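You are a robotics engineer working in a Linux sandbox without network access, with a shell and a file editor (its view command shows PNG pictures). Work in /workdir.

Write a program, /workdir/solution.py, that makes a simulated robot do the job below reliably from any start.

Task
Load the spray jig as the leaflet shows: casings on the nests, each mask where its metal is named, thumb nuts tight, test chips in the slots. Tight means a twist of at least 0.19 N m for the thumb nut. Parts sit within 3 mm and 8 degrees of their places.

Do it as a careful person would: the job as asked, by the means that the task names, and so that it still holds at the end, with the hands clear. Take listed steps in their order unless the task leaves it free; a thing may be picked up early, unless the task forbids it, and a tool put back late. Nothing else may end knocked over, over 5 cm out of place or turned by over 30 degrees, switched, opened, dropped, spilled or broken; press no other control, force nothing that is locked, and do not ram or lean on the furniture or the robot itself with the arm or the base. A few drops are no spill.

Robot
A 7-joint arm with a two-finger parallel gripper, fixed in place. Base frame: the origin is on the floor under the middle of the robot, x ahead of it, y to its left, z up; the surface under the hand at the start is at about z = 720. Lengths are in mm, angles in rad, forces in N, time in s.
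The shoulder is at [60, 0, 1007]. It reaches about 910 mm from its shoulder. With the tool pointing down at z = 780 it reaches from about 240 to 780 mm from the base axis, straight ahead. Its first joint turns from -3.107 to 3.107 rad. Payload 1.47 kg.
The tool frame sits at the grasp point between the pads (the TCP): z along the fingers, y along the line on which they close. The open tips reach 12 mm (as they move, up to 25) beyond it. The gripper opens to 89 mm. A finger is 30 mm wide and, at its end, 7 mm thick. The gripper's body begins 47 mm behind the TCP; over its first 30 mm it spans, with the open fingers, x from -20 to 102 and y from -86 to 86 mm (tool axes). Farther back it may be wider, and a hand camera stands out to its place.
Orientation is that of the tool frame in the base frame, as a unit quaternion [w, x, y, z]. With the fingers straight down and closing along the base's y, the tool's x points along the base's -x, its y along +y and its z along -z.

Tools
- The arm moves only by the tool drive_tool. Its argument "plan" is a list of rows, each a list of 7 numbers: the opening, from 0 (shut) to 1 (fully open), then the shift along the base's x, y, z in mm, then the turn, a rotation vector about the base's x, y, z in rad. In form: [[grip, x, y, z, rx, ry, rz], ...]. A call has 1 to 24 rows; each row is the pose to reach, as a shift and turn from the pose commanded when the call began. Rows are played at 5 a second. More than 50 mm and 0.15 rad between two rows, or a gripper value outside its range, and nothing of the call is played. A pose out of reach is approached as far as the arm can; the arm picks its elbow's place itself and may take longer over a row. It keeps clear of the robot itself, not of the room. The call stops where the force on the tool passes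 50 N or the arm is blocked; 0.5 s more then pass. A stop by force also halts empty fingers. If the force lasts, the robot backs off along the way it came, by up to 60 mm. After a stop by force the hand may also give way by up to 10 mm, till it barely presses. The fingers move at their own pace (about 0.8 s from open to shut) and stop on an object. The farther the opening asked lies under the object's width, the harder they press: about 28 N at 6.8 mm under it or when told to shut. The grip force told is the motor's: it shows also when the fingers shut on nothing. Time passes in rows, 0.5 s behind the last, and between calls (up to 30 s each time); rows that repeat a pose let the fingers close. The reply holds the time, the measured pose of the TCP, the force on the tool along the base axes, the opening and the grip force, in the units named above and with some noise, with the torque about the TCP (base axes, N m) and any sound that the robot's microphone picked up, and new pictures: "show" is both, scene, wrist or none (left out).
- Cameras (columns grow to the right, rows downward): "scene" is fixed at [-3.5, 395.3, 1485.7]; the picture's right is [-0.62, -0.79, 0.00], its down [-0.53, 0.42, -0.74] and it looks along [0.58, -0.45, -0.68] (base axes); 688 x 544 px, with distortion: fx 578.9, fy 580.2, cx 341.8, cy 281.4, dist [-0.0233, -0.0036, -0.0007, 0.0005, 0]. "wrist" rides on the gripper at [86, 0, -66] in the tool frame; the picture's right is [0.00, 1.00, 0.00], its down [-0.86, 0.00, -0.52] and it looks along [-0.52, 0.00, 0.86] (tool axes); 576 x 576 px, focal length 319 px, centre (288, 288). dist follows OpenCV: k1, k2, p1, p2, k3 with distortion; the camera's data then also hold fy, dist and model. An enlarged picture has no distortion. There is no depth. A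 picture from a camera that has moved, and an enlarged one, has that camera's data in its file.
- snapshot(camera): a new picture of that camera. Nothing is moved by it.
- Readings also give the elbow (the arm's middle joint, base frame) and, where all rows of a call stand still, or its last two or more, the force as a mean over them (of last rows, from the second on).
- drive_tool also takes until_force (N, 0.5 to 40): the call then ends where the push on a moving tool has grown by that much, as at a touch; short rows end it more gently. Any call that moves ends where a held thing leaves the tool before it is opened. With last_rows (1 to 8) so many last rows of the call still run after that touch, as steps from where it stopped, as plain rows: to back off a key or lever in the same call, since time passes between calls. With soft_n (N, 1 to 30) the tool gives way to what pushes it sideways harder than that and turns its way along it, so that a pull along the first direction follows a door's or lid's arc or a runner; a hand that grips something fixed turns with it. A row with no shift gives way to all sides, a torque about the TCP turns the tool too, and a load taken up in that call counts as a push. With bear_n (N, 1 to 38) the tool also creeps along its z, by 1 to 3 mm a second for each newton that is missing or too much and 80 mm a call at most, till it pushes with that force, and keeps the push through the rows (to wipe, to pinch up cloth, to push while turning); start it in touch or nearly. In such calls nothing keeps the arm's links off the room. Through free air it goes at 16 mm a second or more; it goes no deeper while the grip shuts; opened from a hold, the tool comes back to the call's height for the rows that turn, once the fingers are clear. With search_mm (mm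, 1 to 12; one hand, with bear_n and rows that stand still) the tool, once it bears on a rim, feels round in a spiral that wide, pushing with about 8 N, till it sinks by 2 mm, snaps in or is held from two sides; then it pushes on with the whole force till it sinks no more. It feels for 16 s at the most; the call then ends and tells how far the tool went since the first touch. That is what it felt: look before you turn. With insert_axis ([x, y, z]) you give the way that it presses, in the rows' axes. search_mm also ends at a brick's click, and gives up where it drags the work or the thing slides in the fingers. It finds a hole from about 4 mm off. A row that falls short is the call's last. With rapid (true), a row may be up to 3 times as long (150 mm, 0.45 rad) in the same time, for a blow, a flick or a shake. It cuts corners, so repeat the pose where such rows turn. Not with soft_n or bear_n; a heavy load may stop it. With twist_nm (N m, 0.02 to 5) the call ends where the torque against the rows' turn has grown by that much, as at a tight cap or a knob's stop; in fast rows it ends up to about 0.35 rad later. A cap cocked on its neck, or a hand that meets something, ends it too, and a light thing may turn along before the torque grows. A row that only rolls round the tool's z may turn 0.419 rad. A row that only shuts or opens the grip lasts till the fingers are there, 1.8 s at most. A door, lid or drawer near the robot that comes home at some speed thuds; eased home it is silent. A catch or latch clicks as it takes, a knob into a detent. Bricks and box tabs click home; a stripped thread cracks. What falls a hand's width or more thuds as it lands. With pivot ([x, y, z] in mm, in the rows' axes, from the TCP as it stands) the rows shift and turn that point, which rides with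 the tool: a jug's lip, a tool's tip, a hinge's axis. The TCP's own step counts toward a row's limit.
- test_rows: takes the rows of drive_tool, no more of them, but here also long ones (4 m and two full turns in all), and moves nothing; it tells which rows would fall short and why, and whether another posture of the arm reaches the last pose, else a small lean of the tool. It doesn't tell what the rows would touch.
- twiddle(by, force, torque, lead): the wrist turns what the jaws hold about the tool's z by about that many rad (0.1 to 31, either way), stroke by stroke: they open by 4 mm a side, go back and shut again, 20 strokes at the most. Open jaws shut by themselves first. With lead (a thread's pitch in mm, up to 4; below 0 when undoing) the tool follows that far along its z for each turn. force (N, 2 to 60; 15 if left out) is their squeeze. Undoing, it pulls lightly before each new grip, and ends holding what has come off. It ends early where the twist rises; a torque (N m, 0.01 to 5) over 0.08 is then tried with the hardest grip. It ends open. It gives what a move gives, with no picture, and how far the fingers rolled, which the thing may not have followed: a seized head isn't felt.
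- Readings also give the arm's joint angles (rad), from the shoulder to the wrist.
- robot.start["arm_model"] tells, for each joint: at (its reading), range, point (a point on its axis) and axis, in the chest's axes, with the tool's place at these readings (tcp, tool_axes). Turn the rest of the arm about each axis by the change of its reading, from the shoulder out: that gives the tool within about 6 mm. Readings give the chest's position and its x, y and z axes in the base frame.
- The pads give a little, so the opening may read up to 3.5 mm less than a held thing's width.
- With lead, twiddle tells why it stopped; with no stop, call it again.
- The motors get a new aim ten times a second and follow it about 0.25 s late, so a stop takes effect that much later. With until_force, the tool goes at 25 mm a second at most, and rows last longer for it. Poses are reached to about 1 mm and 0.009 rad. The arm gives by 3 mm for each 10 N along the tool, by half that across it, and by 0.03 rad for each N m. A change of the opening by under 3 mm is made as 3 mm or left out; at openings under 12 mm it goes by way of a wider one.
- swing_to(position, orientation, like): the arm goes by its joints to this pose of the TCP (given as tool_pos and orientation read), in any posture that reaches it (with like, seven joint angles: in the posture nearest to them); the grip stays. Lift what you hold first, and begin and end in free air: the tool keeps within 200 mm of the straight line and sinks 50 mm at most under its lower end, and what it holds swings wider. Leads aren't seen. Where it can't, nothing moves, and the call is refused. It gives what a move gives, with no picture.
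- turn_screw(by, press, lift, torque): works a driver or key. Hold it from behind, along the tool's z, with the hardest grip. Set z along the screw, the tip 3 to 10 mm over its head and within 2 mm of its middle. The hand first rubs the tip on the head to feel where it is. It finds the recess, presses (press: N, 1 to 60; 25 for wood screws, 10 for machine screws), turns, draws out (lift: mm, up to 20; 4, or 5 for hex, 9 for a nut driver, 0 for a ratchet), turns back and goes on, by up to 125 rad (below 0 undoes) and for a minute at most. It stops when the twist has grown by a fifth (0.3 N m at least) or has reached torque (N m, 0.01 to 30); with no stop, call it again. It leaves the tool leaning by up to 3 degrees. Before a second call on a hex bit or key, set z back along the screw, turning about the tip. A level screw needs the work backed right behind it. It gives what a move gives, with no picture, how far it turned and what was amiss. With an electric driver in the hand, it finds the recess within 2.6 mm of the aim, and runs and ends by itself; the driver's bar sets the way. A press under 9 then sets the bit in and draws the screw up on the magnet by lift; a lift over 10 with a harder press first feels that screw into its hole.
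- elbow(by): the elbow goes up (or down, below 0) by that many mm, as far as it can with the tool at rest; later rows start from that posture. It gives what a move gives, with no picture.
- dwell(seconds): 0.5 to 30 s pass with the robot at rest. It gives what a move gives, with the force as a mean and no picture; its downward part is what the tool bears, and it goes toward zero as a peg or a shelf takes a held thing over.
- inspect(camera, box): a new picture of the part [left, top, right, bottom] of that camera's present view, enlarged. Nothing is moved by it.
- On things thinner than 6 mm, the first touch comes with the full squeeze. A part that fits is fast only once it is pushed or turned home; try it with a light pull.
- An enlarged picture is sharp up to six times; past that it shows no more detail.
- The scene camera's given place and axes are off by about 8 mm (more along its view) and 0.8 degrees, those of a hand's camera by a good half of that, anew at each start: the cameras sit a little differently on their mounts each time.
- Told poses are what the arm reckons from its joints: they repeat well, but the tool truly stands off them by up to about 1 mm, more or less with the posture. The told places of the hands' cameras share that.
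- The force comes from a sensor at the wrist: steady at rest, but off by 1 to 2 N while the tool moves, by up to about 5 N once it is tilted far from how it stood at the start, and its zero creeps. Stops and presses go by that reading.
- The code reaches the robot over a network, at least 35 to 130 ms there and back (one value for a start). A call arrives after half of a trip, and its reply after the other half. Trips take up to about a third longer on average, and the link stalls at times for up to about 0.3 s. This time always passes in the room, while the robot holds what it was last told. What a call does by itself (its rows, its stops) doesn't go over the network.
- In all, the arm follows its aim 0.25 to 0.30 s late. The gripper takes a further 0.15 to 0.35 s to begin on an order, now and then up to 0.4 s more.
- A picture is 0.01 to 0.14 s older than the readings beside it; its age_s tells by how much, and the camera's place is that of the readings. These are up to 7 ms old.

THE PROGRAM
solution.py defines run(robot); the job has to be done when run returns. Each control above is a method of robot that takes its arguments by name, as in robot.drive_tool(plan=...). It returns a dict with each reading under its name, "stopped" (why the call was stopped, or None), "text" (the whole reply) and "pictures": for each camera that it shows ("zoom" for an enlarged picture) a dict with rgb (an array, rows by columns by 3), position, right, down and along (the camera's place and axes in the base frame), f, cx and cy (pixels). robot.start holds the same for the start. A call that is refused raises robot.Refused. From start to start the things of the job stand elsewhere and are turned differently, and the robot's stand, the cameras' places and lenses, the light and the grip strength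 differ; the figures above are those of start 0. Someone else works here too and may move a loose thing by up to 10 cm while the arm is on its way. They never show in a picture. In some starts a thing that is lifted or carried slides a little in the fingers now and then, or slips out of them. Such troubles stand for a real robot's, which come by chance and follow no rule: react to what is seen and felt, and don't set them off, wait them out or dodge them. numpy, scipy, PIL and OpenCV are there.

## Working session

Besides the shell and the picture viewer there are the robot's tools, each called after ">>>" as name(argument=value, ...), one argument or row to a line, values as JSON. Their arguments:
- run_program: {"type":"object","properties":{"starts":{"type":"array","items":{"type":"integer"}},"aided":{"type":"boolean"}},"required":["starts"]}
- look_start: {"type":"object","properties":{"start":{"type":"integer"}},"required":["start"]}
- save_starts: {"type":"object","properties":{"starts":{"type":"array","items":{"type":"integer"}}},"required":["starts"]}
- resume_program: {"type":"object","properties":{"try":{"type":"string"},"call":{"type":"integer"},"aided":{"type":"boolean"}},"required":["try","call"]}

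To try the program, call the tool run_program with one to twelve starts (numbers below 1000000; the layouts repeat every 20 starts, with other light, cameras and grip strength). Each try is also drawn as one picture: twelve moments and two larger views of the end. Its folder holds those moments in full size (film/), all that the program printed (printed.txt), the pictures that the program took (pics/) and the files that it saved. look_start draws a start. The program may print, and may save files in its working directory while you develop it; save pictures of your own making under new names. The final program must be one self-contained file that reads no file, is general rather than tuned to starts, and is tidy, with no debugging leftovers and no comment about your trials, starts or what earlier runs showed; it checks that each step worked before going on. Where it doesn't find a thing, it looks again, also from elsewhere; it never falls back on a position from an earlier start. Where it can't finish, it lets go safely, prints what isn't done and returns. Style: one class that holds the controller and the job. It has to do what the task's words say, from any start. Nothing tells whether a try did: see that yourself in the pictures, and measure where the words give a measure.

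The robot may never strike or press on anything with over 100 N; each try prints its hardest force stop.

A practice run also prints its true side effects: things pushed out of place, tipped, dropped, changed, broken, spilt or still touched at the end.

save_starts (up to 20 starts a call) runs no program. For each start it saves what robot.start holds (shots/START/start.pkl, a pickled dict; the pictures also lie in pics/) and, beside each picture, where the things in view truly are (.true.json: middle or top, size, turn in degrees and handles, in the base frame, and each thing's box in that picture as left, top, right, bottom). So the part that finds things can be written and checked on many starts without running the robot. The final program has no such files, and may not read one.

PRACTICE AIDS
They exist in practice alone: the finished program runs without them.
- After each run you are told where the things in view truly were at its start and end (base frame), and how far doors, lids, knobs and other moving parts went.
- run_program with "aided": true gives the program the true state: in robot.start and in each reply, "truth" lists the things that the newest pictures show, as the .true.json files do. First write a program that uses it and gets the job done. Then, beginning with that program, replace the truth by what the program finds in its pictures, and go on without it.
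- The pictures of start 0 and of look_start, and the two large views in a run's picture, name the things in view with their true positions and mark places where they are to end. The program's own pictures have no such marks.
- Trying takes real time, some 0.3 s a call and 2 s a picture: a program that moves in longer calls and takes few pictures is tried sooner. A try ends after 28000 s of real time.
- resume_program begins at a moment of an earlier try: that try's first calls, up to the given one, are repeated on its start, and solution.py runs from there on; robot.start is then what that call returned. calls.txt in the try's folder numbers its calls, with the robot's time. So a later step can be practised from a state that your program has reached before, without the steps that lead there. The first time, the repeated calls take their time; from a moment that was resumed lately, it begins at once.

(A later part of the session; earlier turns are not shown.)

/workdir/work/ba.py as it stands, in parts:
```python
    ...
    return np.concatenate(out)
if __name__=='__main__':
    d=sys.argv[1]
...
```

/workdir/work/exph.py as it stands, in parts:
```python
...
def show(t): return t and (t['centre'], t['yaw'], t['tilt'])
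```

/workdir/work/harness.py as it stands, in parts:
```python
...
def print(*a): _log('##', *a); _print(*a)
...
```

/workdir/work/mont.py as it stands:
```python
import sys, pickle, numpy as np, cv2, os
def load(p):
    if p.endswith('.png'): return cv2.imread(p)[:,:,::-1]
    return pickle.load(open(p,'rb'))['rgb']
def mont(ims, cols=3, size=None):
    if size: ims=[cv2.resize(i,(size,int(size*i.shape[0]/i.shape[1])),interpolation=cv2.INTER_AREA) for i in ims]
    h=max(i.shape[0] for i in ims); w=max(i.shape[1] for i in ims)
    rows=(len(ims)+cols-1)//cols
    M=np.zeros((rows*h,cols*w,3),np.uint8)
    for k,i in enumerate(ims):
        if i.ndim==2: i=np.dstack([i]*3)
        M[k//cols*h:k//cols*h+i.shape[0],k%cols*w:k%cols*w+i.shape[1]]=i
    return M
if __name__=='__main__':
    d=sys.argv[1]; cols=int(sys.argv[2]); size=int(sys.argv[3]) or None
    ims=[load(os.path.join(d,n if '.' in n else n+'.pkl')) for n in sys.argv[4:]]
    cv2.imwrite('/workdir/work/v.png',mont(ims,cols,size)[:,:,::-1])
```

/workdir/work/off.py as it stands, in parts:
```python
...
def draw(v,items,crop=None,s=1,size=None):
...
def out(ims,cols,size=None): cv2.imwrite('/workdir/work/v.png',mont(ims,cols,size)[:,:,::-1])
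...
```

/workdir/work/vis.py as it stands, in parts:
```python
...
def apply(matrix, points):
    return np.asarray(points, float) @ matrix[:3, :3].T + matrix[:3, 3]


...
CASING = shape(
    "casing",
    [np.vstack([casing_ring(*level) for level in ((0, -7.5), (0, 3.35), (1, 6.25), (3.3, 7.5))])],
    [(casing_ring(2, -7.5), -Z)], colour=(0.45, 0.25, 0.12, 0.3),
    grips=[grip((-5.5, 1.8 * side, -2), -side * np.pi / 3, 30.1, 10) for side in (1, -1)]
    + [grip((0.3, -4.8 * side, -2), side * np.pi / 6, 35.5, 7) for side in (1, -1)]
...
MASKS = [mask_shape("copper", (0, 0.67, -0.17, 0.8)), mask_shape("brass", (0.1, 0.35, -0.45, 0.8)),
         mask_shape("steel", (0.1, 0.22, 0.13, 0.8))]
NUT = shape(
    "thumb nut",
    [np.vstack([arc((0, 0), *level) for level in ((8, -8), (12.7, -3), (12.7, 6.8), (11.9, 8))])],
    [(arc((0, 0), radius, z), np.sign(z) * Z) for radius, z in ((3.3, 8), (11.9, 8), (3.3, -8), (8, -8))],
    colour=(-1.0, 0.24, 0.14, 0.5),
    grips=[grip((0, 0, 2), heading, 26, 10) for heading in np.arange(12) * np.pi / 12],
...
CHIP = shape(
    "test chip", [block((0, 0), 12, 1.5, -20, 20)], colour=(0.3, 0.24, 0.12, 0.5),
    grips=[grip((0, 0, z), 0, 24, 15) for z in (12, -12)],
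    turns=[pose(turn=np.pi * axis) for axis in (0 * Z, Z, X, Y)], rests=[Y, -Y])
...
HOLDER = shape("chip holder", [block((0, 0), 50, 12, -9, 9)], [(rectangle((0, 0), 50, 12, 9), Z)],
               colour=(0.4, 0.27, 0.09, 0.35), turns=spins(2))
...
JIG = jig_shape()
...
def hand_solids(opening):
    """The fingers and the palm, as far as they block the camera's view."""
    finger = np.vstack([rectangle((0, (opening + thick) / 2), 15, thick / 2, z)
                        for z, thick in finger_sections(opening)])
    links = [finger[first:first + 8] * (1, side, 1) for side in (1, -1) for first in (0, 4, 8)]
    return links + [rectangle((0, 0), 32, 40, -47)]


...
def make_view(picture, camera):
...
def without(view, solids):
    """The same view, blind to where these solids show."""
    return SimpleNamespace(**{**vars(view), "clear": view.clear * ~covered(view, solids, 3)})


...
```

```bash
cd /workdir; cut -c1-200 runs/011_start1/log.txt | tail -n +4
```

```text
43/25 plan casing [654.7 219.9 734.8   0.    0.  172. ] -> [ 602.2  -20.4  749.3    0.     0.  -179.8] w 30.1 cost -0.47 in [-3.9 -4.3 19.6] head/lean [(0.38, -0.0), (0.53, -0.0)]
55/28 see_again [-0.33 -0.89  0.    0.    0.   -0.05] [0.96 0.96]
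58/31 feel_to [-0.13 -0.2   0.23 -0.09 -0.13  0.08] [0.3, 0.2, 0.3] False
61/32 pick op 29.7 28.1 err [ 0.16  0.    0.26 -0.36  0.05  0.08]
70/40 see_in_hand [ 0.07  0.73 -0.62 -0.78 -0.2   0.37] [0.97 0.98 0.98 0.98 0.97]
70/41 follow [-0.2  -0.12 -0.16  0.    0.   -0.03] [0.89]
75/44 feel_to [ 0.38 -0.33  3.41  0.28  0.28 -0.31] [0.4, 0.0, 0.7] True
78/47 sits True [ 0.4   0.01  1.01 -0.97 -0.14 -0.53] [0.96]
78/47 plan casing [584.9 219.9 734.8   0.    0.  175.9] -> [ 602.4 -190.5  749.2    0.     0.  -179.9] w 30.1 cost -0.47 in [-3.9 -4.3 19.6] head/lean [(0.45, -0.0), (0.53, -0.0)]
83/51 see_again [-0.32 -0.52  0.    0.    0.    0.36] [0.99 0.99]
87/54 feel_to [ 0.21 -0.02  0.13  0.14 -0.09 -0.14] [0.3, 0.3, 0.1] False
89/55 pick op 29.7 21.8 err [-0.23  0.    0.13 -0.09 -0.14 -0.14]
100/63 see_in_hand [ 0.47  0.77 -0.68 -0.11 -0.6   0.15] [0.97 0.98 0.85 0.97 0.98]
100/64 follow [-0.42  0.16  0.36  0.    0.    0.12] [0.76]
105/67 feel_to [ 0.57 -0.01  3.24 -0.28  0.01 -0.25] [-0.1, 0.1, 0.5] True
108/70 sits True [ 0.24  0.13  0.53 -0.9  -0.2   0.11] [0.96]
108/70 plan casing [725.9 220.1 734.8   0.    0.  -10. ] -> [ 658.2 -190.1  749.5    0.     0.     0.3] w 30.1 cost -0.35 in [-2.   4.3 19.9] head/lean [(0.35, 0.08), (0.53, 0.08)]
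113/74 see_again [ 0.07 -0.98  0.    0.    0.   -0.2 ] [0.98 0.98]
118/77 feel_to [ 0.06  0.27 -0.58  0.03 -0.06 -0.25] [0.3, 0.2, 0.1] False
119/78 pick op 29.7 22.1 err [-0.26  0.   -0.3   0.03 -0.18 -0.25]
128/84 see_in_hand [-0.01  0.08 -0.01  0.31 -1.18 -0.16] [1.   1.   1.   0.99 1.  ]
128/85 follow [ 0.42 -0.17  0.14  0.    0.    0.03] [0.58]
132/88 feel_to [-0.4  -0.12  2.98 -0.23  0.04  0.06] [-1.1, -0.2, 0.5] True
135/91 sits True [-0.45 -0.04  0.44  0.49  0.79 -0.18] [1.]
135/91 plan casing [655.5 290.1 734.8   0.    0.    3. ] -> [ 658.2 -105.3  749.7    0.     0.     0.3] w 30.1 cost -0.57 in [ 3.9  4.3 19.6] head/lean [(0.58, -0.0), (0.53, -0.0)]
141/95 see_again [ 0.33 -0.83  0.    0.    0.    0.08] [0.98 0.98]
145/98 feel_to [ 0.24  0.23 -0.27 -0.03  0.11  0.06] [0.3, 0.0, 0.3] False
147/99 pick op 29.7 27.8 err [-0.19  0.    0.65 -0.12 -0.39  0.06]
157/107 see_in_hand [-0.36  0.14 -0.05  1.23 -1.79  0.39] [0.99 0.99 0.99 0.99 0.99]
157/108 follow [ 0.27 -0.13 -0.1   0.    0.   -0.2 ] [0.72]
162/111 feel_to [-0.53  0.02  2.92  0.19 -0.08 -0.04] [-0.7, -0.1, 0.5] True
165/114 sits True [-0.17  0.55  0.73  0.56  0.97  0.59] [1.]
165/114 plan casing [ 584.3  289.8  734.8    0.     0.  -174.4] -> [ 602.5 -105.6  749.6    0.     0.  -179.9] w 30.1 cost -0.39 in [-3.9  4.3 19.6] head/lean [(-0.43, -0.0), (-0.52, -0.0)]
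170/118 see_again [-0.21 -0.33  0.    0.    0.   -0.6 ] [0.99 0.99]
174/121 feel_to [ 0.14 -0.13 -0.17  0.02  0.11  0.14] [0.5, 0.2, 0.3] False
176/122 pick op 29.7 21.9 err [-0.16  0.   -0.45  0.05  0.22  0.  ]
186/130 see_in_hand [ 0.19  0.11 -0.06  0.64 -1.28 -0.14] [1.   0.92 1.   1.   1.  ]
186/131 follow [-0.26 -0.   -0.08  0.    0.    0.04] [0.75]
192/134 feel_to [-0.37  0.24  2.87 -0.19  0.09 -0.02] [-0.1, -0.3, 0.6] True
194/137 sits True [ 0.19  0.18  0.76  0.25 -0.14  0.16] [0.93]
194/137 plan casing [725.6 290.4 734.8   0.    0.    8.3] -> [658.  -20.5 749.5   0.    0.    0.1] w 32 cost 0.33 in [-3.3  0.  20.9] head/lean [(0.15, 0.16), (0.0, 0.16)]
201/141 see_again [ 0.19 -1.    0.    0.    0.   -0.31] [1. 1.]
205/144 feel_to [ 0.1   0.41 -0.79  0.04 -0.03  0.14] [0.1, 0.1, 0.3] False
207/145 pick op 31.5 27.5 err [-0.21  0.    0.18 -0.05 -0.04  0.13]
216/151 see_in_hand [ 1.05  0.32 -0.69 -0.64 -0.88 -1.18] [0.99 0.9  0.89 0.99 0.99]
216/152 follow [ 0.47 -0.28 -0.36  0.    0.    0.02] [0.45]
221/155 feel_to [-0.03  0.24  3.66 -0.1   0.1   0.03] [0.2, -0.1, 0.5] True
224/158 sits True [-0.66  0.12  1.07  0.37 -0.52  0.15] [0.99]
227/161 follow [-0.33  0.59  0.07  0.    0.   -0.01] [0.98]
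227/161 sits True [ 0.26 -0.42 -0.23 -0.6   0.25 -0.34] [0.97]
227/161 sits True [ 0.05  0.49  0.19 -0.25  0.01 -0.67] [0.97]
227/161 sits True [ 0.34 -0.27  0.05  0.5  -0.32 -0.07] [0.97]
227/161 sits True [ 0.39  0.6   0.01 -0.8  -0.    0.09] [0.93]
227/161 sits True [ 0.21  0.09 -0.46  0.16  0.91  0.16] [1.]
227/161 sits True [ 0.29  0.25 -0.12 -0.7   0.28  0.53] [1.]
227/161 do_stage ('casing',)
227/161 plan copper mask [ 665.  -317.3  738.3    0.     0.     1.2] -> [ 630.6 -190.3  748.2    0.     0.     0.1] w 54 cost -1.19 in [ 0.   0.  15.9] head/lean [(0.02, -0.0), (0.0, -0.0)]
231/164 see_again [ 0.19 -0.37  0.    0.    0.   -0.03] [1. 1.]
235/167 feel_to [ 0.3  -0.19  0.13  0.23 -0.11  0.  ] [0.1, -0.2, 0.5] False
236/168 pick op 54.0 24.1 err [-0.33  0.    0.23 -0.11 -0.12  0.  ]
243/174 see_in_hand [ 0.07  0.52  0.15  0.15  0.   -0.19] [1.   0.65 0.48 0.98 1.  ]
243/175 follow [-0.39 -0.07  0.57  0.    0.    0.13] [0.4]
249/178 feel_to [ 0.37 -0.1   2.11  0.15 -0.    0.03] [0.2, 0.0, 0.5] True
252/181 sits True [ 0.53 -0.04  0.17 -0.03  0.15  0.05] [1.]
252/181 plan brass mask [ 665.3 -402.4  738.3    0.     0.     2.1] -> [629.6 -20.3 748.8   0.    0.    0.3] w 54 cost -0.51 in [-0.3  0.  18.9] head/lean [(0.04, 0.16), (0.0, 0.16)]
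256/185 see_again [-0.32 -0.34  0.    0.    0.   -0.02] [0.99 0.99]
261/188 feel_to [ 0.45 -0.32  0.04 -0.05 -0.25 -0.05] [0.0, -0.1, 0.4] False
262/189 pick op 54.0 23.0 err [-0.47  0.    0.28  0.19 -0.24 -0.14]
273/197 see_in_hand [ 0.36  0.46  0.1  -0.01 -0.08  0.01] [1.   0.82 0.71 1.   0.58]
273/198 follow [ 0.14 -0.51 -0.77  0.    0.   -0.04] [0.35]
279/201 feel_to [ 0.58 -0.47  3.2  -0.08  0.08 -0.09] [-0.3, -0.1, 0.5] True
281/204 sits True [ 0.69 -0.31  1.05  0.12  0.13 -0.09] [0.98]
281/204 plan steel mask [ 665.1 -487.2  738.3    0.     0.    -1.8] -> [ 630.1 -105.8  748.     0.     0.     0.2] w 54 cost 0.54 in [-3.9  0.  21.7] head/lean [(-0.03, 0.48), (0.0, 0.48)]
287/208 see_again [ 0.04 -0.69  0.    0.    0.    0.01] [1. 1.]
291/211 feel_to [-0.1   0.47 -0.51  0.13 -0.16  0.25] [0.1, -0.3, 0.1] False
293/212 pick op 54.0 22.7 err [ 0.06  0.   -0.18  0.01 -0.15 -0.37]
303/220 see_in_hand [-0.1   0.52  0.05 -0.16 -0.07 -0.01] [1.  1.  1.  0.5 1. ]
303/221 follow [ 0.19 -0.22  0.58  0.    0.   -0.04] [0.22]
309/224 feel_to [ 0.5  -0.37  2.85 -0.   -0.15  0.22] [-0.3, 0.0, 0.2] True
312/227 sits True [ 0.28 -0.63  1.84 -4.69  0.39  0.21] [0.98]
314/229 follow [ 0.34  0.61  0.23  0.    0.   -0.01] [0.65]
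314/229 sits True [ 0.61  0.18  0.5  -0.79 -0.04  0.11] [0.99]
314/229 sits True [-0.44 -0.83  1.2   0.81 -0.09 -0.11] [0.97]
314/229 sits True [ 0.18 -0.51  1.06 -0.15  0.49  0.15] [1.]
314/229 do_stage ('mask',)
314/229 plan thumb nut [ 541.3 -315.3  735.3    0.     0.    -3.8] -> [ 630.8 -190.2  772.7    0.     0.     0.2] w 26 cost -1.29 in [ 0.  -0.  21.8] head/lean [(-0.59, -0.0), (-0.52, -0.0)]
317/232 see_again [-1.92 -0.26  0.    0.    0.   -0.15] [0.96 0.95]
322/235 feel_to [ 0.1  -0.37 -0.16  0.04 -0.25  0.02] [-0.1, -0.1, -0.1] False
324/236 pick op 25.5 27.5 err [-0.41  0.   -0.16 -0.18 -0.19  0.02]
332/244 see_in_hand [-0.83  0.37  0.43 -0.89 -0.82 -2.41] [0.99 0.99 0.99 0.99 0.99]
332/245 follow [-0.54 -0.58  0.38  0.    0.    0.01] [0.27]
336/248 feel_to [ 0.21 -0.39  1.87 -0.03  0.22  0.1 ] [0.4, -1.3, -2.6] True
357/249 twiddle [630.2, -191.1, 798.5] 2.967 2 [0.1, 0.0, -0.1] q7 0.201 op 0.0 the grip shut on nothing
363/257 twist 0.0
364/258 tighten False [ 630.2 -191.1  798.5 -178.8   -0.9  -22.4] 0.0
## Trying again: the thumb nut did not screw down
379/268 identify thumb nut [ 630. -191.  737.] [ 643.1 -147.9  749.7  -91.8   77.5  -54.2] [0.8  0.8  0.79 0.79 0.71 0.68 0.66 0.61]
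## Trying again: there is no way to grip the thumb nut
403/276 identify thumb nut [ 643. -148.  737.] [ 643.3 -148.1  749.5   91.7   75.9  128.5] [0.86 0.86 0.85 0.85 0.85 0.72 0.71 0.67]
## Trying again: there is no way to grip the thumb nut
427/284 identify thumb nut [ 643. -148.  737.] [ 643.3 -147.9  749.   -90.    70.3  -53.7] [0.85 0.85 0.83 0.83 0.76 0.71 0.69 0.65]
## Trying again: there is no way to grip the thumb nut
452/292 identify thumb nut [ 643. -148.  737.] [ 643.4 -148.   749.6  -93.2   73.9  -56.5] [0.83 0.83 0.83 0.83 0.71 0.7  0.69 0.69]
## Trying again: there is no way to grip the thumb nut
477/300 identify thumb nut [ 643. -148.  737.] [ 643.6 -148.   749.4  -92.7   77.9  -55.9] [0.84 0.83 0.83 0.83 0.8  0.69 0.66 0.66]
## Trying again: there is no way to grip the thumb nut
502/308 identify thumb nut [ 644. -148.  737.] [ 643.1 -148.1  748.7   95.2   84.   132.5] [0.85 0.85 0.84 0.84 0.71 0.67 0.67 0.62]
## Trying again: there is no way to grip the thumb nut
525/316 identify thumb nut [ 643. -148.  737.] [ 643.3 -148.1  749.2   95.7   86.1  133. ] [0.85 0.85 0.85 0.84 0.84 0.67 0.65 0.63]
## Trying again: there is no way to grip the thumb nut
550/324 identify thumb nut [ 643. -148.  737.] [ 643.3 -148.1  748.6   91.3   62.3  128.5] [0.86 0.85 0.85 0.85 0.73 0.71 0.68 0.68]
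## Trying again: there is no way to grip the thumb nut
576/332 identify thumb nut [ 643. -148.  737.] [ 643.2 -148.   749.7  -90.7   14.4  -53.3] [0.84 0.83 0.83 0.83 0.74 0.65 0.63 0.63]
## Trying again: there is no way to grip the thumb nut
602/340 identify thumb nut [ 643. -148.  737.] [ 643.3 -148.2  749.4  -91.5   56.6  -54.1] [0.85 0.84 0.84 0.84 0.83 0.69 0.69 0.68]
## Trying again: there is no way to grip the thumb nut
627/348 identify thumb nut [ 643. -148.  737.] [ 643.3 -148.2  748.8  -90.8   71.2  -53.3] [0.86 0.86 0.85 0.85 0.85 0.71 0.68 0.68]
## Trying again: there is no way to grip the thumb nut
652/356 identify thumb nut [ 643. -148.  737.] [ 643.4 -148.1  749.4   93.1   76.8  130.2] [0.85 0.84 0.84 0.84 0.68 0.66 0.65 0.64]
## Trying again: there is no way to grip the thumb nut
677/364 identify thumb nut [ 643. -148.  737.] [ 643.5 -148.3  749.4   95.3   82.9  132.4] [0.86 0.85 0.85 0.85 0.84 0.71 0.69 0.69]
## Trying again: there is no way to grip the thumb nut
703/372 identify thumb nut [ 644. -148.  737.] [ 643.4 -148.   750.   -90.8   42.4  -53.2] [0.82 0.81 0.81 0.81 0.81 0.68 0.66 0.66]
## Trying again: there is no way to grip the thumb nut
730/380 identify thumb nut [ 643. -148.  737.] [ 643.4 -148.2  749.9   94.1   76.6  131.1] [0.83 0.83 0.82 0.82 0.7  0.67 0.65 0.64]
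## Trying again: there is no way to grip the thumb nut
755/388 identify thumb nut [ 643. -148.  737.] [ 643.7 -148.1  750.   -91.3   57.5  -54.2] [0.82 0.81 0.8  0.8  0.69 0.68 0.68 0.67]
## Trying again: there is no way to grip the thumb nut
781/396 identify thumb nut [ 644. -148.  737.] [ 643.2 -148.1  748.9  -91.3   46.7  -53.6] [0.84 0.83 0.82 0.82 0.71 0.67 0.65 0.64]
## Trying again: there is no way to grip the thumb nut
806/404 identify thumb nut [ 643. -148.  737.] [ 643.4 -148.2  749.1  -93.3   79.1  -55.7] [0.82 0.82 0.82 0.82 0.81 0.81 0.67 0.65]
## Trying again: there is no way to grip the thumb nut
831/412 identify thumb nut [ 643. -148.  737.] [ 643.5 -148.   749.   -92.8   80.1  -55.6] [0.87 0.87 0.86 0.86 0.85 0.7  0.7  0.69]
## Trying again: there is no way to grip the thumb nut
856/420 identify thumb nut [ 643. -148.  737.] [ 643.4 -148.   749.8   91.1   71.2  128.4] [0.84 0.83 0.83 0.82 0.82 0.71 0.69 0.68]
## Trying again: there is no way to grip the thumb nut
881/428 identify thumb nut [ 643. -148.  737.] [ 643.3 -148.2  748.8 -106.8   88.1  -69.5] [0.87 0.87 0.87 0.86 0.85 0.71 0.69 0.66]
## Trying again: there is no way to grip the thumb nut
906/436 identify thumb nut [ 643. -148.  737.] [ 643.4 -148.   749.2  -93.5   83.8  -56.1] [0.84 0.83 0.83 0.83 0.81 0.66 0.65 0.65]
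## Trying again: there is no way to grip the thumb nut
931/444 identify thumb nut [ 643. -148.  737.] [ 643.4 -148.4  748.6   95.3   86.6  132.6] [0.84 0.84 0.84 0.83 0.69 0.68 0.67 0.66]
## Trying again: there is no way to grip the thumb nut
957/452 identify thumb nut [ 643. -148.  737.] [ 643.3 -148.2  749.1 -109.1   87.5  -72.3] [0.87 0.86 0.86 0.85 0.85 0.69 0.66 0.65]
## Trying again: there is no way to grip the thumb nut
982/460 identify thumb nut [ 643. -148.  737.] [ 643.3 -148.2  749.    94.    77.8  131. ] [0.87 0.86 0.85 0.85 0.85 0.68 0.68 0.67]
## Trying again: there is no way to grip the thumb nut
## Giving up: there is no way to grip the thumb nut
## Not done: thumb nut, thumb nut, thumb nut, test chip, test chip
cpu 337
```

```bash
cd /workdir && cat > work/show.py <<'E'
from off import *
import os
KINDS={k.name:k for k in (CASING,*MASKS,NUT,CHIP,HOLDER,JIG)}
def loadrun(d):
    meta,fits=pickle.load(open(f'{d}/meta.pkl','rb')); return {m['n']:m for m in meta},fits
def getview(d,m):
    f=f"{d}/pics/{m['n']:03d}_{'zoom' if m['zoom'] else 'wrist'}.png"; rgb=cv2.imread(f)[:,:,::-1]
    v=make_view(dict(rgb=rgb,f=m['f'],cx=m['centre'][0]+.5,cy=m['centre'][1]+.5),m['camera']); v.tool=m['tool']
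    return v if m['zoom'] else without(v,[apply(m['tool'],s) for s in hand_solids(m['opening'])])
if __name__=='__main__':
    d='runs/'+sys.argv[1]; M,F=loadrun(d); ims=[]
    for a in sys.argv[3:]:
        raw=a.endswith('r'); n=int(a.rstrip('r')); n=max(k for k in M if k<=n); v=getview(d,M[n]); best={}
        for name,st,T,sc,ns in F:
            key=(name,tuple((T[:2,3]/25).round()))
            if n in ns and sc>best.get(key,(0,))[0]: best[key]=(sc,T)
        im=draw(v,[] if raw else [(KINDS[k[0]],T) for k,(sc,T) in best.items()]).copy(); cv2.putText(im,str(n),(5,20),0,0.7,(255,255,0),2); ims.append(im)
    c=int(sys.argv[2]); out(ims,c,min(576,1920//c))
E
python3 work/show.py 011_start1 3 244 245 265; ls runs/011_start1/film; sed -n 246,252p runs/011_start1/calls.txt
```

```text
00_0s.png
01_43s.png
02_83s.png
03_124s.png
04_174s.png
05_242s.png
06_302s.png
07_420s.png
08_590s.png
09_743s.png
10_894s.png
11_1000s.png
246 333.4 s drive_tool
247 334.1 s drive_tool
248 335.5 s drive_tool
249 356.6 s twiddle
250 357.4 s drive_tool
251 358.1 s drive_tool
252 358.9 s drive_tool[ WARN:0@0.322] global loadsave.cpp:275 findDecoder imread_('runs/011_start1/pics/244_zoom.png'): can't open/read file: check file path/integrity
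Traceback (most recent call last):
  File "/workdir/work/show.py", line 13, in <module>
    raw=a.endswith('r'); n=int(a.rstrip('r')); n=max(k for k in M if k<=n); v=getview(d,M[n]); best={}
                                                                              ~~~~~~~^^^^^^^^
  File "/workdir/work/show.py", line 7, in getview
    f=f"{d}/pics/{m['n']:03d}_{'zoom' if m['zoom'] else 'wrist'}.png"; rgb=cv2.imread(f)[:,:,::-1]
                                                                           ~~~~~~~~~~~~~^^^^^^^^^^
TypeError: 'NoneType' object is not subscriptable
```

View /workdir/work/v.png

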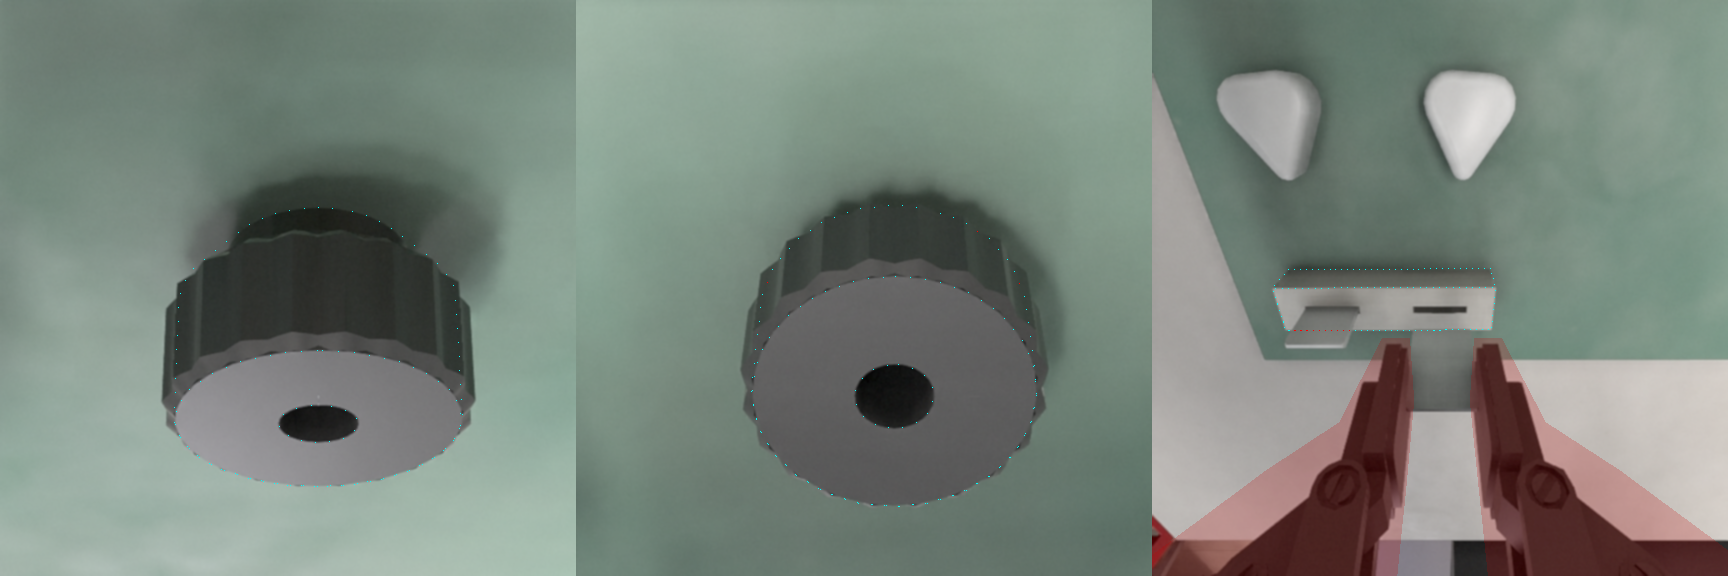

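```bash
cd /workdir && ls runs/011_start1/pics/*.png | wc -l; ls runs/011_start1/pics/ | grep png | tr '\n' ' ' | cut -c1-1500; python3 -c "
import pickle; m,f=pickle.load(open('runs/011_start1/meta.pkl','rb')); print(len(m),[x['n'] for x in m][:70])"
```

```text
129
000_scene.png 000_wrist.png 006_wrist.png 009_wrist.png 011_wrist.png 014_wrist.png 016_wrist.png 019_wrist.png 021_wrist.png 024_wrist.png 026_wrist.png 028_wrist.png 031_wrist.png 035_wrist.png 049_zoom.png 050_wrist.png 058_wrist.png 063_wrist.png 077_zoom.png 078_wrist.png 085_wrist.png 090_wrist.png 102_zoom.png 103_wrist.png 110_wrist.png 115_wrist.png 129_zoom.png 130_wrist.png 137_wrist.png 141_wrist.png 155_zoom.png 156_wrist.png 163_wrist.png 167_wrist.png 179_zoom.png 180_wrist.png 186_wrist.png 189_wrist.png 193_wrist.png 204_zoom.png 205_wrist.png 211_wrist.png 216_wrist.png 229_zoom.png 230_wrist.png 236_wrist.png 241_wrist.png 254_zoom.png 255_wrist.png 261_wrist.png 263_wrist.png 266_wrist.png 279_zoom.png 280_wrist.png 301_wrist.png 304_wrist.png 306_wrist.png 311_wrist.png 313_wrist.png 315_wrist.png 320_wrist.png 322_wrist.png 324_wrist.png 329_wrist.png 331_wrist.png 333_wrist.png 338_wrist.png 340_wrist.png 342_wrist.png 347_wrist.png 349_wrist.png 351_wrist.png 355_wrist.png 358_wrist.png 360_wrist.png 364_wrist.png 366_wrist.png 369_wrist.png 373_wrist.png 375_wrist.png 377_wrist.png 382_wrist.png 384_wrist.png 386_wrist.png 390_wrist.png 393_wrist.png 395_wrist.png 399_wrist.png 401_wrist.png 403_wrist.png 408_wrist.png 410_wrist.png 412_wrist.png 416_wrist.png 418_wrist.png 421_wrist.png 425_wrist.png 427_wrist.png 429_wrist.png 434_wrist.png 436_wrist.png 438_wrist.png 442_wrist.png 444_wrist.png 446_wrist.png 451_wrist.png 453_wrist.png 455_wrist.pn
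127 [5, 7, 9, 11, 13, 15, 17, 19, 21, 23, 25, 28, 40, 41, 47, 51, 63, 64, 70, 74, 84, 85, 91, 95, 107, 108, 114, 118, 130, 131, 137, 141, 151, 152, 158, 161, 164, 174, 175, 181, 185, 197, 198, 204, 208, 220, 221, 227, 229, 232, 244, 245, 264, 266, 268, 272, 274, 276, 280, 282, 284, 288, 290, 292, 296, 298, 300, 304, 306, 308]
```

```bash
cd /workdir && python3 - <<'E'
s=open('work/show.py').read()
s=s.replace("""return {m['n']:m for m in meta},fits""","""fs=sorted(glob.glob(d+'/pics/*.png'),key=lambda f:int(os.path.basename(f).split('_')[0]))[2:]
    for m,f in zip(meta,fs[-len(meta):]): m['file']=f
    return {m['n']:m for m in meta},fits""").replace("; fs=sorted","\n    fs=sorted")
s=s.replace("""f=f"{d}/pics/{m['n']:03d}_{'zoom' if m['zoom'] else 'wrist'}.png"; rgb=cv2.imread(f)""","rgb=cv2.imread(m['file'])")
open('work/show.py','w').write(s)
E
python3 work/show.py 011_start1 3 244 245 266
```

```text
(no output)
```

View /workdir/work/v.png

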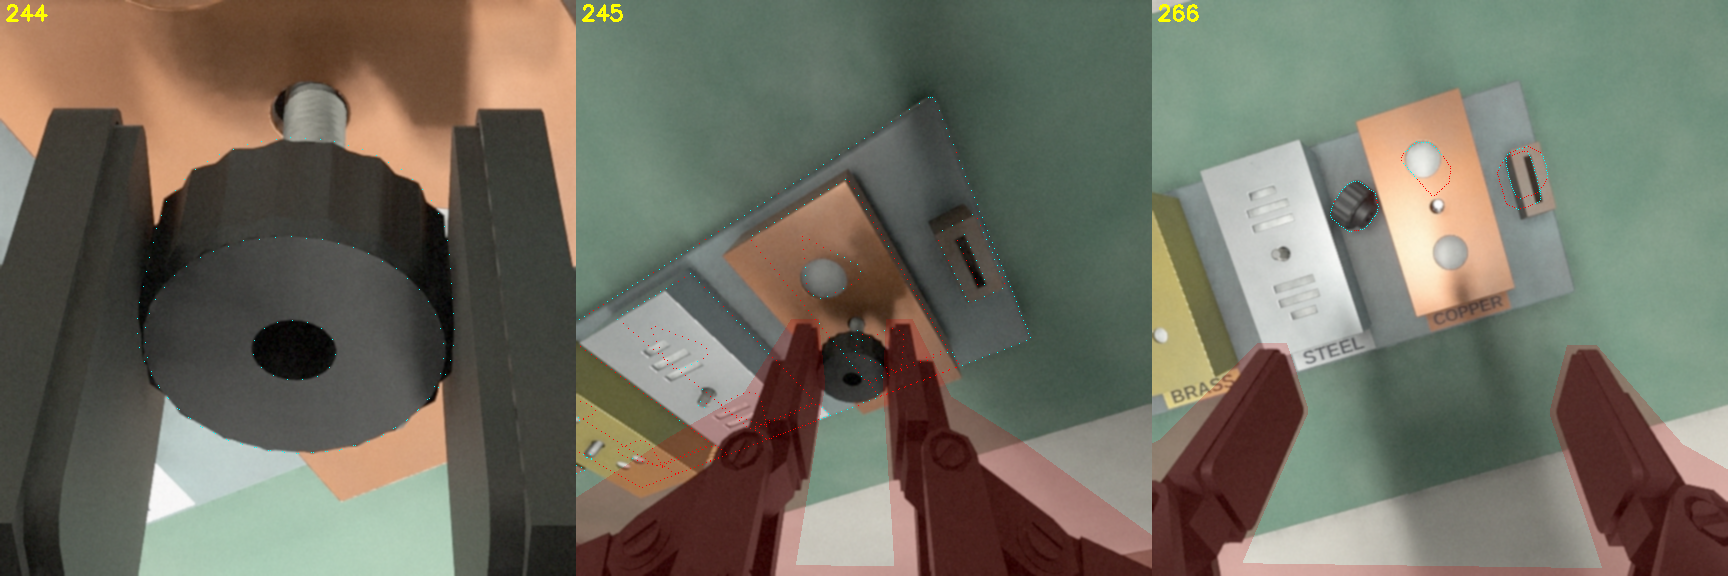

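```bash
cd /workdir && cut -c1-330 runs/006_start0/printed.txt | head -30; grep -h "n[012] d" runs/008_start*/log.txt | tr '\n' ';' | cut -c1-2200; grep -n "twiddle" work/exp*.py | cut -c1-200
```

```text
grip [ 539.9 -316.2  756.1]  F [-0.5, -0.5, -0.1] op 25.9 28.1 t 174.9 
above [ 629.7 -191.2  798.6] e [-0.6 -0.7  3.3] [ 0.  4. -4.] F [-0.4, -0.4, 0.0] op 25.9 28.2 t 178.6 
go [ 629.9 -190.6  793.2] e [-0.4 -0.1  5.9] [-2.  4. -4.] F [-0.5, -0.2, -0.8] op 25.9 27.9 t 180.0 stopped in row 4: the force on the tool changed by as much as was aske
down [ 629.9 -190.6  793.2] e [-0.4 -0.1 -2.1] [0. 0. 0.] F [-0.5, -0.2, -0.8] op 25.9 27.9 t 180.0 stopped in row 4: the force on the tool changed by as much as was aske
([540.0, -315.0, 736.0], -90.0, 0) ([539.0, -316.0, 796.0], -90.0, 2) ([630.0, -190.0, 796.0], -90.0, 2) ([630.0, -190.0, 776.0], -91.0, 0)
   >> ['clock: 244.9', 'tool_pos: [630.1, -190.8, 792.8]', 'contact_force: [-0.4, -0.4, 0.1]', 'mean force: [-0.34, -0.55, -0.01]', 'ft_torque: [0.09, -0.07, 0.0]', 'opening: 38.9', 'joint angles: [0.199, 0.764, -0.653, 1.634, 0.552, 0.932, 2.852]', 'fingers rolled: 19.199', 'strokes: 7']
([630.0, -190.0, 771.0], -108.0, 0)
   >> ['clock: 306.4', 'tool_pos: [629.4, -191.0, 791.0]', 'contact_force: [-0.3, -0.5, -0.3]', 'mean force: [-0.4, -0.38, -0.36]', 'ft_torque: [0.09, -0.05, 0.01]', 'opening: 38.9', 'joint angles: [0.206, 0.766, -0.663, 1.642, 0.583, 0.927, 2.84]', 'fingers rolled: 15.708', 'strokes: 6']
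([629.0, -190.0, 769.0], 72.0, 0)
   >> ['clock: 353.7', 'tool_pos: [629.4, -191.1, 790.9]', 'contact_force: [-0.4, -0.4, -0.4]', 'mean force: [-0.38, -0.51, -0.36]', 'ft_torque: [0.08, -0.08, 0.01]', 'opening: 39.2', 'joint angles: [-0.222, 0.648, -0.126, 1.663, 0.124, 0.834, 0.202]', 'fingers rolled: 6.981', 'strokes: 5', 'stopped: the twist at the wrist rose 
([629.0, -190.0, 768.0], 32.0, 0)
[-0.216, 0.581, -0.134, 1.648, 0.113, 0.916, 0.209]
[-0.3, 0.579, -0.03, 1.644, 0.026, 0.913, -0.337]
grip [ 540.2 -377.4  756.3]  F [-0.5, -0.5, -0.5] op 25.9 27.6 t 363.6 
above [ 630.1 -105.2  797.8] e [-0.2  0.3  2.5] [ 2. -2. -2.] F [-0.5, -0.5, -0.4] op 25.9 28.2 t 367.9 
go [ 629.9 -105.9  793.2] e [-0.4 -0.4  5.9] [-0. -2. -2.] F [-0.6, -0.6, -0.1] op 25.9 27.9 t 369.5 stopped in row 5: the force on the tool changed by as much as was aske
down [ 629.9 -105.9  793.2] e [-0.4 -0.4 -2.1] [0. 0. 0.] F [-0.6, -0.6, -0.1] op 25.9 27.9 t 369.5 stopped in row 5: the force on the tool changed by as much as was aske
([540.0, -377.0, 736.0], -90.0, 0) ([540.0, -377.0, 797.0], -90.0, 2) ([629.0, -105.0, 795.0], -90.0, 2) ([630.0, -105.0, 774.0], -90.0, 0)
   >> ['clock: 433.8', 'tool_pos: [629.9, -105.7, 790.0]', 'contact_force: [-0.4, -0.7, -0.6]', 'mean force: [-0.4, -0.46, -0.67]', 'ft_torque: [0.14, -0.07, 0.0]', 'opening: 38.9', 'joint angles: [0.393, 0.71, -0.677, 1.751, 0.555, 0.873, 2.971]', 'fingers rolled: 19.199', 'strokes: 7']
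([630.0, -105.0, 771.0], -110.0, 0)
   >> ['clock: 494.8', 'tool_pos: [629.1, -105.0, 787.2]', 'contact_force: [-0.4, -0.7, -0.5]', 'mean force: [-0.47, -0.75, -0.71]', 'ft_torque: [0.13, -0.06, -0.01]', 'opening: 38.9', 'joint angles: [0.398, 0.73, -0.689, 1.731, 0.559, 0.901, 2.985]', 'fingers rolled: 15.708', 'strokes: 6']
([630.0, -105.0, 768.0], 69.0, 0)
   >> ['clock: 530.6', 'tool_pos: [630.4, -105.8, 786.4]', 'contact_force: [-0.4, -0.4, -0.7]', 'mean force: [-0.5, -0.63, -0.61]', 'ft_torque: [0.08, -0.07, 0.0]', 'opening: 38.9', 'joint angles: [-0.089, 0.595, -0.105, 1.763, 0.07, 0.789, 0.195]', 'fingers rolled: 4.136', 'strokes: 4', 'stopped: the twist at the wrist rose to 
([630.0, -105.0, 768.0], -138.0, 0)
[-0.086, 0.527, -0.112, 1.747, 0.061, 0.871, 0.201]
[-0.155, 0.524, -0.031, 1.744, 0.021, 0.874, -0.192]
grip [ 539.9 -439.2  756.6]  F [-0.3, -0.4, -0.5] op 25.9 28.2 t 541.3 
above [630.2 -20.7 798.5] e [-0.1 -0.2  3.2] [-2. -6. -6.] F [-0.4, -0.4, -0.6] op 25.9 27.8 t 546.2 
go [629.9 -20.7 793.9] e [-0.4 -0.2  6.6] [-4. -4. -6.] F [-0.3, -0.3, -1.0] op 25.9 28.0 t 547.7 stopped in row 5: the force on the tool changed by as much as was aske
down [629.9 -20.7 793.9] e [-0.4 -0.2 -1.4] [0. 0. 0.] F [-0.3, -0.3, -1.0] op 25.9 28.0 t 547.7 stopped in row 5: the force on the tool changed by as much as was aske
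n0 down [-0.3 -0.3 -1.2];n0 done ([630.0, -190.0, 773.0], -16.0, 0);n1 down [ 0.1 -0.5 -1.2];n1 done ([630.0, -105.0, 773.0], -17.0, 0);n2 down [ 0.   0.2 -0.7];n2 done ([630.0, -20.0, 773.0], -17.0, 0);n0 down [-0.2  0.1 -0.9];n0 done ([630.0, -190.0, 773.0], -17.0, 0);n1 down [-0.4 -0.2 -1.4];n1 done ([630.0, -105.0, 773.0], -16.0, 0);n0 down [-0.1 -0.7 -0.5];n0 done ([630.0, -190.0, 773.0], -18.0, 0);n1 down [-0.2 -0.  -1. ];n1 done ([630.0, -105.0, 773.0], -17.0, 0);n2 down [-0.8 -0.6 -1.6];n2 done ([630.0, -20.0, 773.0], -15.0, 0);n0 down [ 0.5 -0.3  1.9];n0 done ([626.0, -196.0, 775.0], -41.0, 5);n1 down [ 0.5  0.5 -1.8];n1 done ([630.0, -105.0, 773.0], -14.0, 0);n0 down [-0.4 -0.1 -1.6];n0 done ([630.0, -190.0, 773.0], -16.0, 0);n1 down [ 0.   0.2 -0.8];n1 done ([630.0, -105.0, 773.0], -16.0, 0);n2 down [-0.3  0.2 -1.9];n2 done ([629.0, -20.0, 773.0], -18.0, 0);n0 down [-1.2 -0.5 -1.9];n0 done ([630.0, -190.0, 773.0], -20.0, 0);n1 down [ 0.2 -0.6 -1.7];n1 done ([630.0, -105.0, 773.0], -33.0, 0);n2 down [ 0.5  0.1 -1.6];n2 done ([630.0, -20.0, 773.0], -17.0, 0);n0 down [ 0.3 -0.4 -0.3];n0 done ([630.0, -190.0, 773.0], -18.0, 0);n1 down [-0.5  0.3 -1.1];n1 done ([629.0, -105.0, 773.0], -17.0, 0);n2 down [-0.7 -0.5 -0.5];n2 done ([630.0, -20.0, 773.0], -16.0, 0);
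work/exp2.py:19:            r = robot.twiddle(by=25, torque=tq, lead=1.0); tell(b, r)
work/exp4.py:25:    if name == 'nut': b.last = b.r.twiddle(by=5, lead=1.0); b.sync()
```

```bash
cd /workdir; ls; ls work runs; wc -l work/*.py; cat work/mk.sh; cat work/harness.py
```

```text
pics
runs
shots
solution.py
start0
work
runs:
002_start0
003_start0
004_start8
005_start0
006_start0
007_start0
008_start1
008_start12
008_start2
008_start3
008_start4
008_start5
008_start7
008_start9
009_start0
010_start1
011_start1

work:
all.txt
ba.py
base.py
cal.pkl
col.py
ctl.py
exp1.py
exp2.py
exp3.py
exp4.py
exph.py
fitjig.py
fitparts.py
geo.py
harness.py
m0.png
m1.png
m2.png
m3.png
m4.png
mk.sh
mont.py
off.py
rect.py
show.py
t1.py
t2.py
t3.py
t4.py
top.png
v.png
v1.png
vis.py
    48 work/ba.py
    38 work/base.py
    15 work/col.py
   854 work/ctl.py
    49 work/exp1.py
    35 work/exp2.py
    10 work/exp3.py
    88 work/exp4.py
    13 work/exph.py
    38 work/fitjig.py
    44 work/fitparts.py
    42 work/geo.py
    62 work/harness.py
    17 work/mont.py
    29 work/off.py
    22 work/rect.py
    21 work/show.py
    21 work/t1.py
    32 work/t2.py
    18 work/t3.py
    29 work/t4.py
   415 work/vis.py
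  1940 total
cd /workdir; cat work/vis.py work/ctl.py work/harness.py $1 > solution.py; python3 -c "
import os; os.chdir('/tmp'); import runpy; runpy.run_path('/workdir/solution.py')"


# ======== DEV HARNESS
import pickle, time, traceback, sys, os
np.set_printoptions(precision=2, suppress=True, linewidth=200)
_LOG = open('log.txt', 'w'); _META = []
def _pp(T): return np.r_[T[:3, 3], np.degrees(Rotation.from_matrix(T[:3, :3]).as_euler('xyz'))].round(1)
def _log(*a): _LOG.write(' '.join(str(x) for x in a) + '\n'); _LOG.flush()
_print = print
def print(*a): _log('##', *a); _print(*a)
_FITS = []
_refine = refine
def refine(views, kind, start, spread, reach=2.5, axes=np.eye(4)):
    r = _refine(views, kind, start, spread, reach, axes); _FITS.append((kind.name, start, r[0], r[1], [getattr(v, 'n', None) for v in views])); return r
def _wrap(name, after):
    f = getattr(JigLoader, name)
    def g(self, *a, **k):
        n = len(_FITS); before = self.held.inside.copy() if self.held else None
        try: r = f(self, *a, **k)
        except Exception as e:
            if not isinstance(e, RuntimeError) and not getattr(e, 'logged', 0): _log(traceback.format_exc()); _print(traceback.format_exc()[-500:]); e.logged = 1
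            if name == 'see_again': _log('  see_again failed', [round(x[3], 2) for x in _FITS[n:]])
            raise
        msg = after(self, a, r, _FITS[n:], before)
        if msg is not None: _log(f'{self.reading["clock"]:.0f}/{_R.n} {name}', *msg)
        return r
    setattr(JigLoader, name, g)
def _d(a, b): return np.r_[(b - a)[:3, 3], np.degrees(turn_of(b @ inv(a)))].round(2)
def _sc(F): return np.array([x[3] for x in F])
_wrap('do_stage', lambda s, a, r, F, b: (a,))
_wrap('calibrate', lambda s, a, r, F, b: (r, s.jig and _pp(s.jig.pose), _pp(s.mount), [x.kind.name[:3] for x in s.seats if 'mask' in x.kind.name]))
_wrap('take_stock', lambda s, a, r, F, b: (*['%s:%.0f,%.0f,%.0f' % (p.kind.name[:3], *_pp(p.pose)[[0, 1, 5]]) for p in s.parts if not s.is_loaded(p)], _sc(F[:20])))
_wrap('plan', lambda s, a, r, F, b: (a[0].kind.name, _pp(a[0].pose), '->', _pp(pose_of(r.seat) @ r.turn), 'w', r.width, 'cost %.2f' % r.cost, 'in', r.inside[:3, 3].round(1), 'head/lean', [(round(float(heading_of(T)), 2), round(float(np.arcsin(T[2, 0])), 2)) for T in (a[0].pose @ inv(r.inside), pose_of(r.seat) @ r.turn @ inv(r.inside))]))
_wrap('see_again', lambda s, a, r, F, b: (_d(F[0][1], a[0].pose), _sc(F)))
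_wrap('pick', lambda s, a, r, F, b: ('op', s.reading['opening'], s.reading['gripper_force'], 'err', _d(a[1].inside, s.held.inside)))
_wrap('see_in_hand', lambda s, a, r, F, b: (_d(b, s.held.inside), _sc(F)))
_wrap('follow', lambda s, a, r, F, b: (_d(F[0][1], F[0][2]), _sc(F)))
_wrap('sits', lambda s, a, r, F, b: (r, _d(F[0][1], F[0][2]), _sc(F)))
_wrap('feel_to', lambda s, a, r, F, b: (_d(a[0], s.tool), s.reading['contact_force'], bool(s.reading['stopped'])) if len(a) == 1 or s.reading['stopped'] else None)
_wrap('identify', lambda s, a, r, F, b: (a[1].name, a[2].round(), None if r is None else _pp(r), np.sort(_sc(F[1::2]))[::-1][:8]))
_wrap('twist', lambda s, a, r, F, b: (round(r, 3),))
_wrap('tighten', lambda s, a, r, F, b: (r, _pp(s.tool), s.reading['opening']))
_wrap('set_aside', lambda s, a, r, F, b: (_pp(s.astray.pose),))
def _look(s, a, r, F, b):
    r.n = _R.n; _META.append(dict(n=_R.n, tool=s.tool, camera=r.camera, f=r.f, centre=r.centre, opening=s.reading['opening'], zoom=bool(a), parts=[(p.kind.name, p.pose) for p in s.parts], jig=s.jig and s.jig.pose))
_wrap('look', _look)
class _Robot:
    def __init__(s, r): s.r = r; s.n = 0; s.start = r.start; s.Refused = r.Refused
    def __getattr__(s, name):
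        def call(**k):
            r = getattr(s.r, name)(**k); s.n += 1
            if name == 'twiddle': _log(f'{r["clock"]:.0f}/{s.n} twiddle', r['tool_pos'], r.get('fingers rolled'), r.get('strokes'), r['contact_force'], 'q7', r['joint angles'][6], 'op', r['opening'], r['stopped'])
            elif r.get('stopped') and 'until_force' not in k: _log('STOP', r['tool_pos'], r['contact_force'], r['stopped'])
            if 'sound' in r and r['sound']: _log('sound', r['sound'])
            return r
        return call
def run(robot):
    global _R
    _R = _Robot(robot); j = JigLoader(_R); t = time.process_time()
    if 'HOOK' in globals(): HOOK(j)
    j.run(); _log('cpu', round(time.process_time() - t))
    pickle.dump((_META, _FITS), open('meta.pkl', 'wb'))
```

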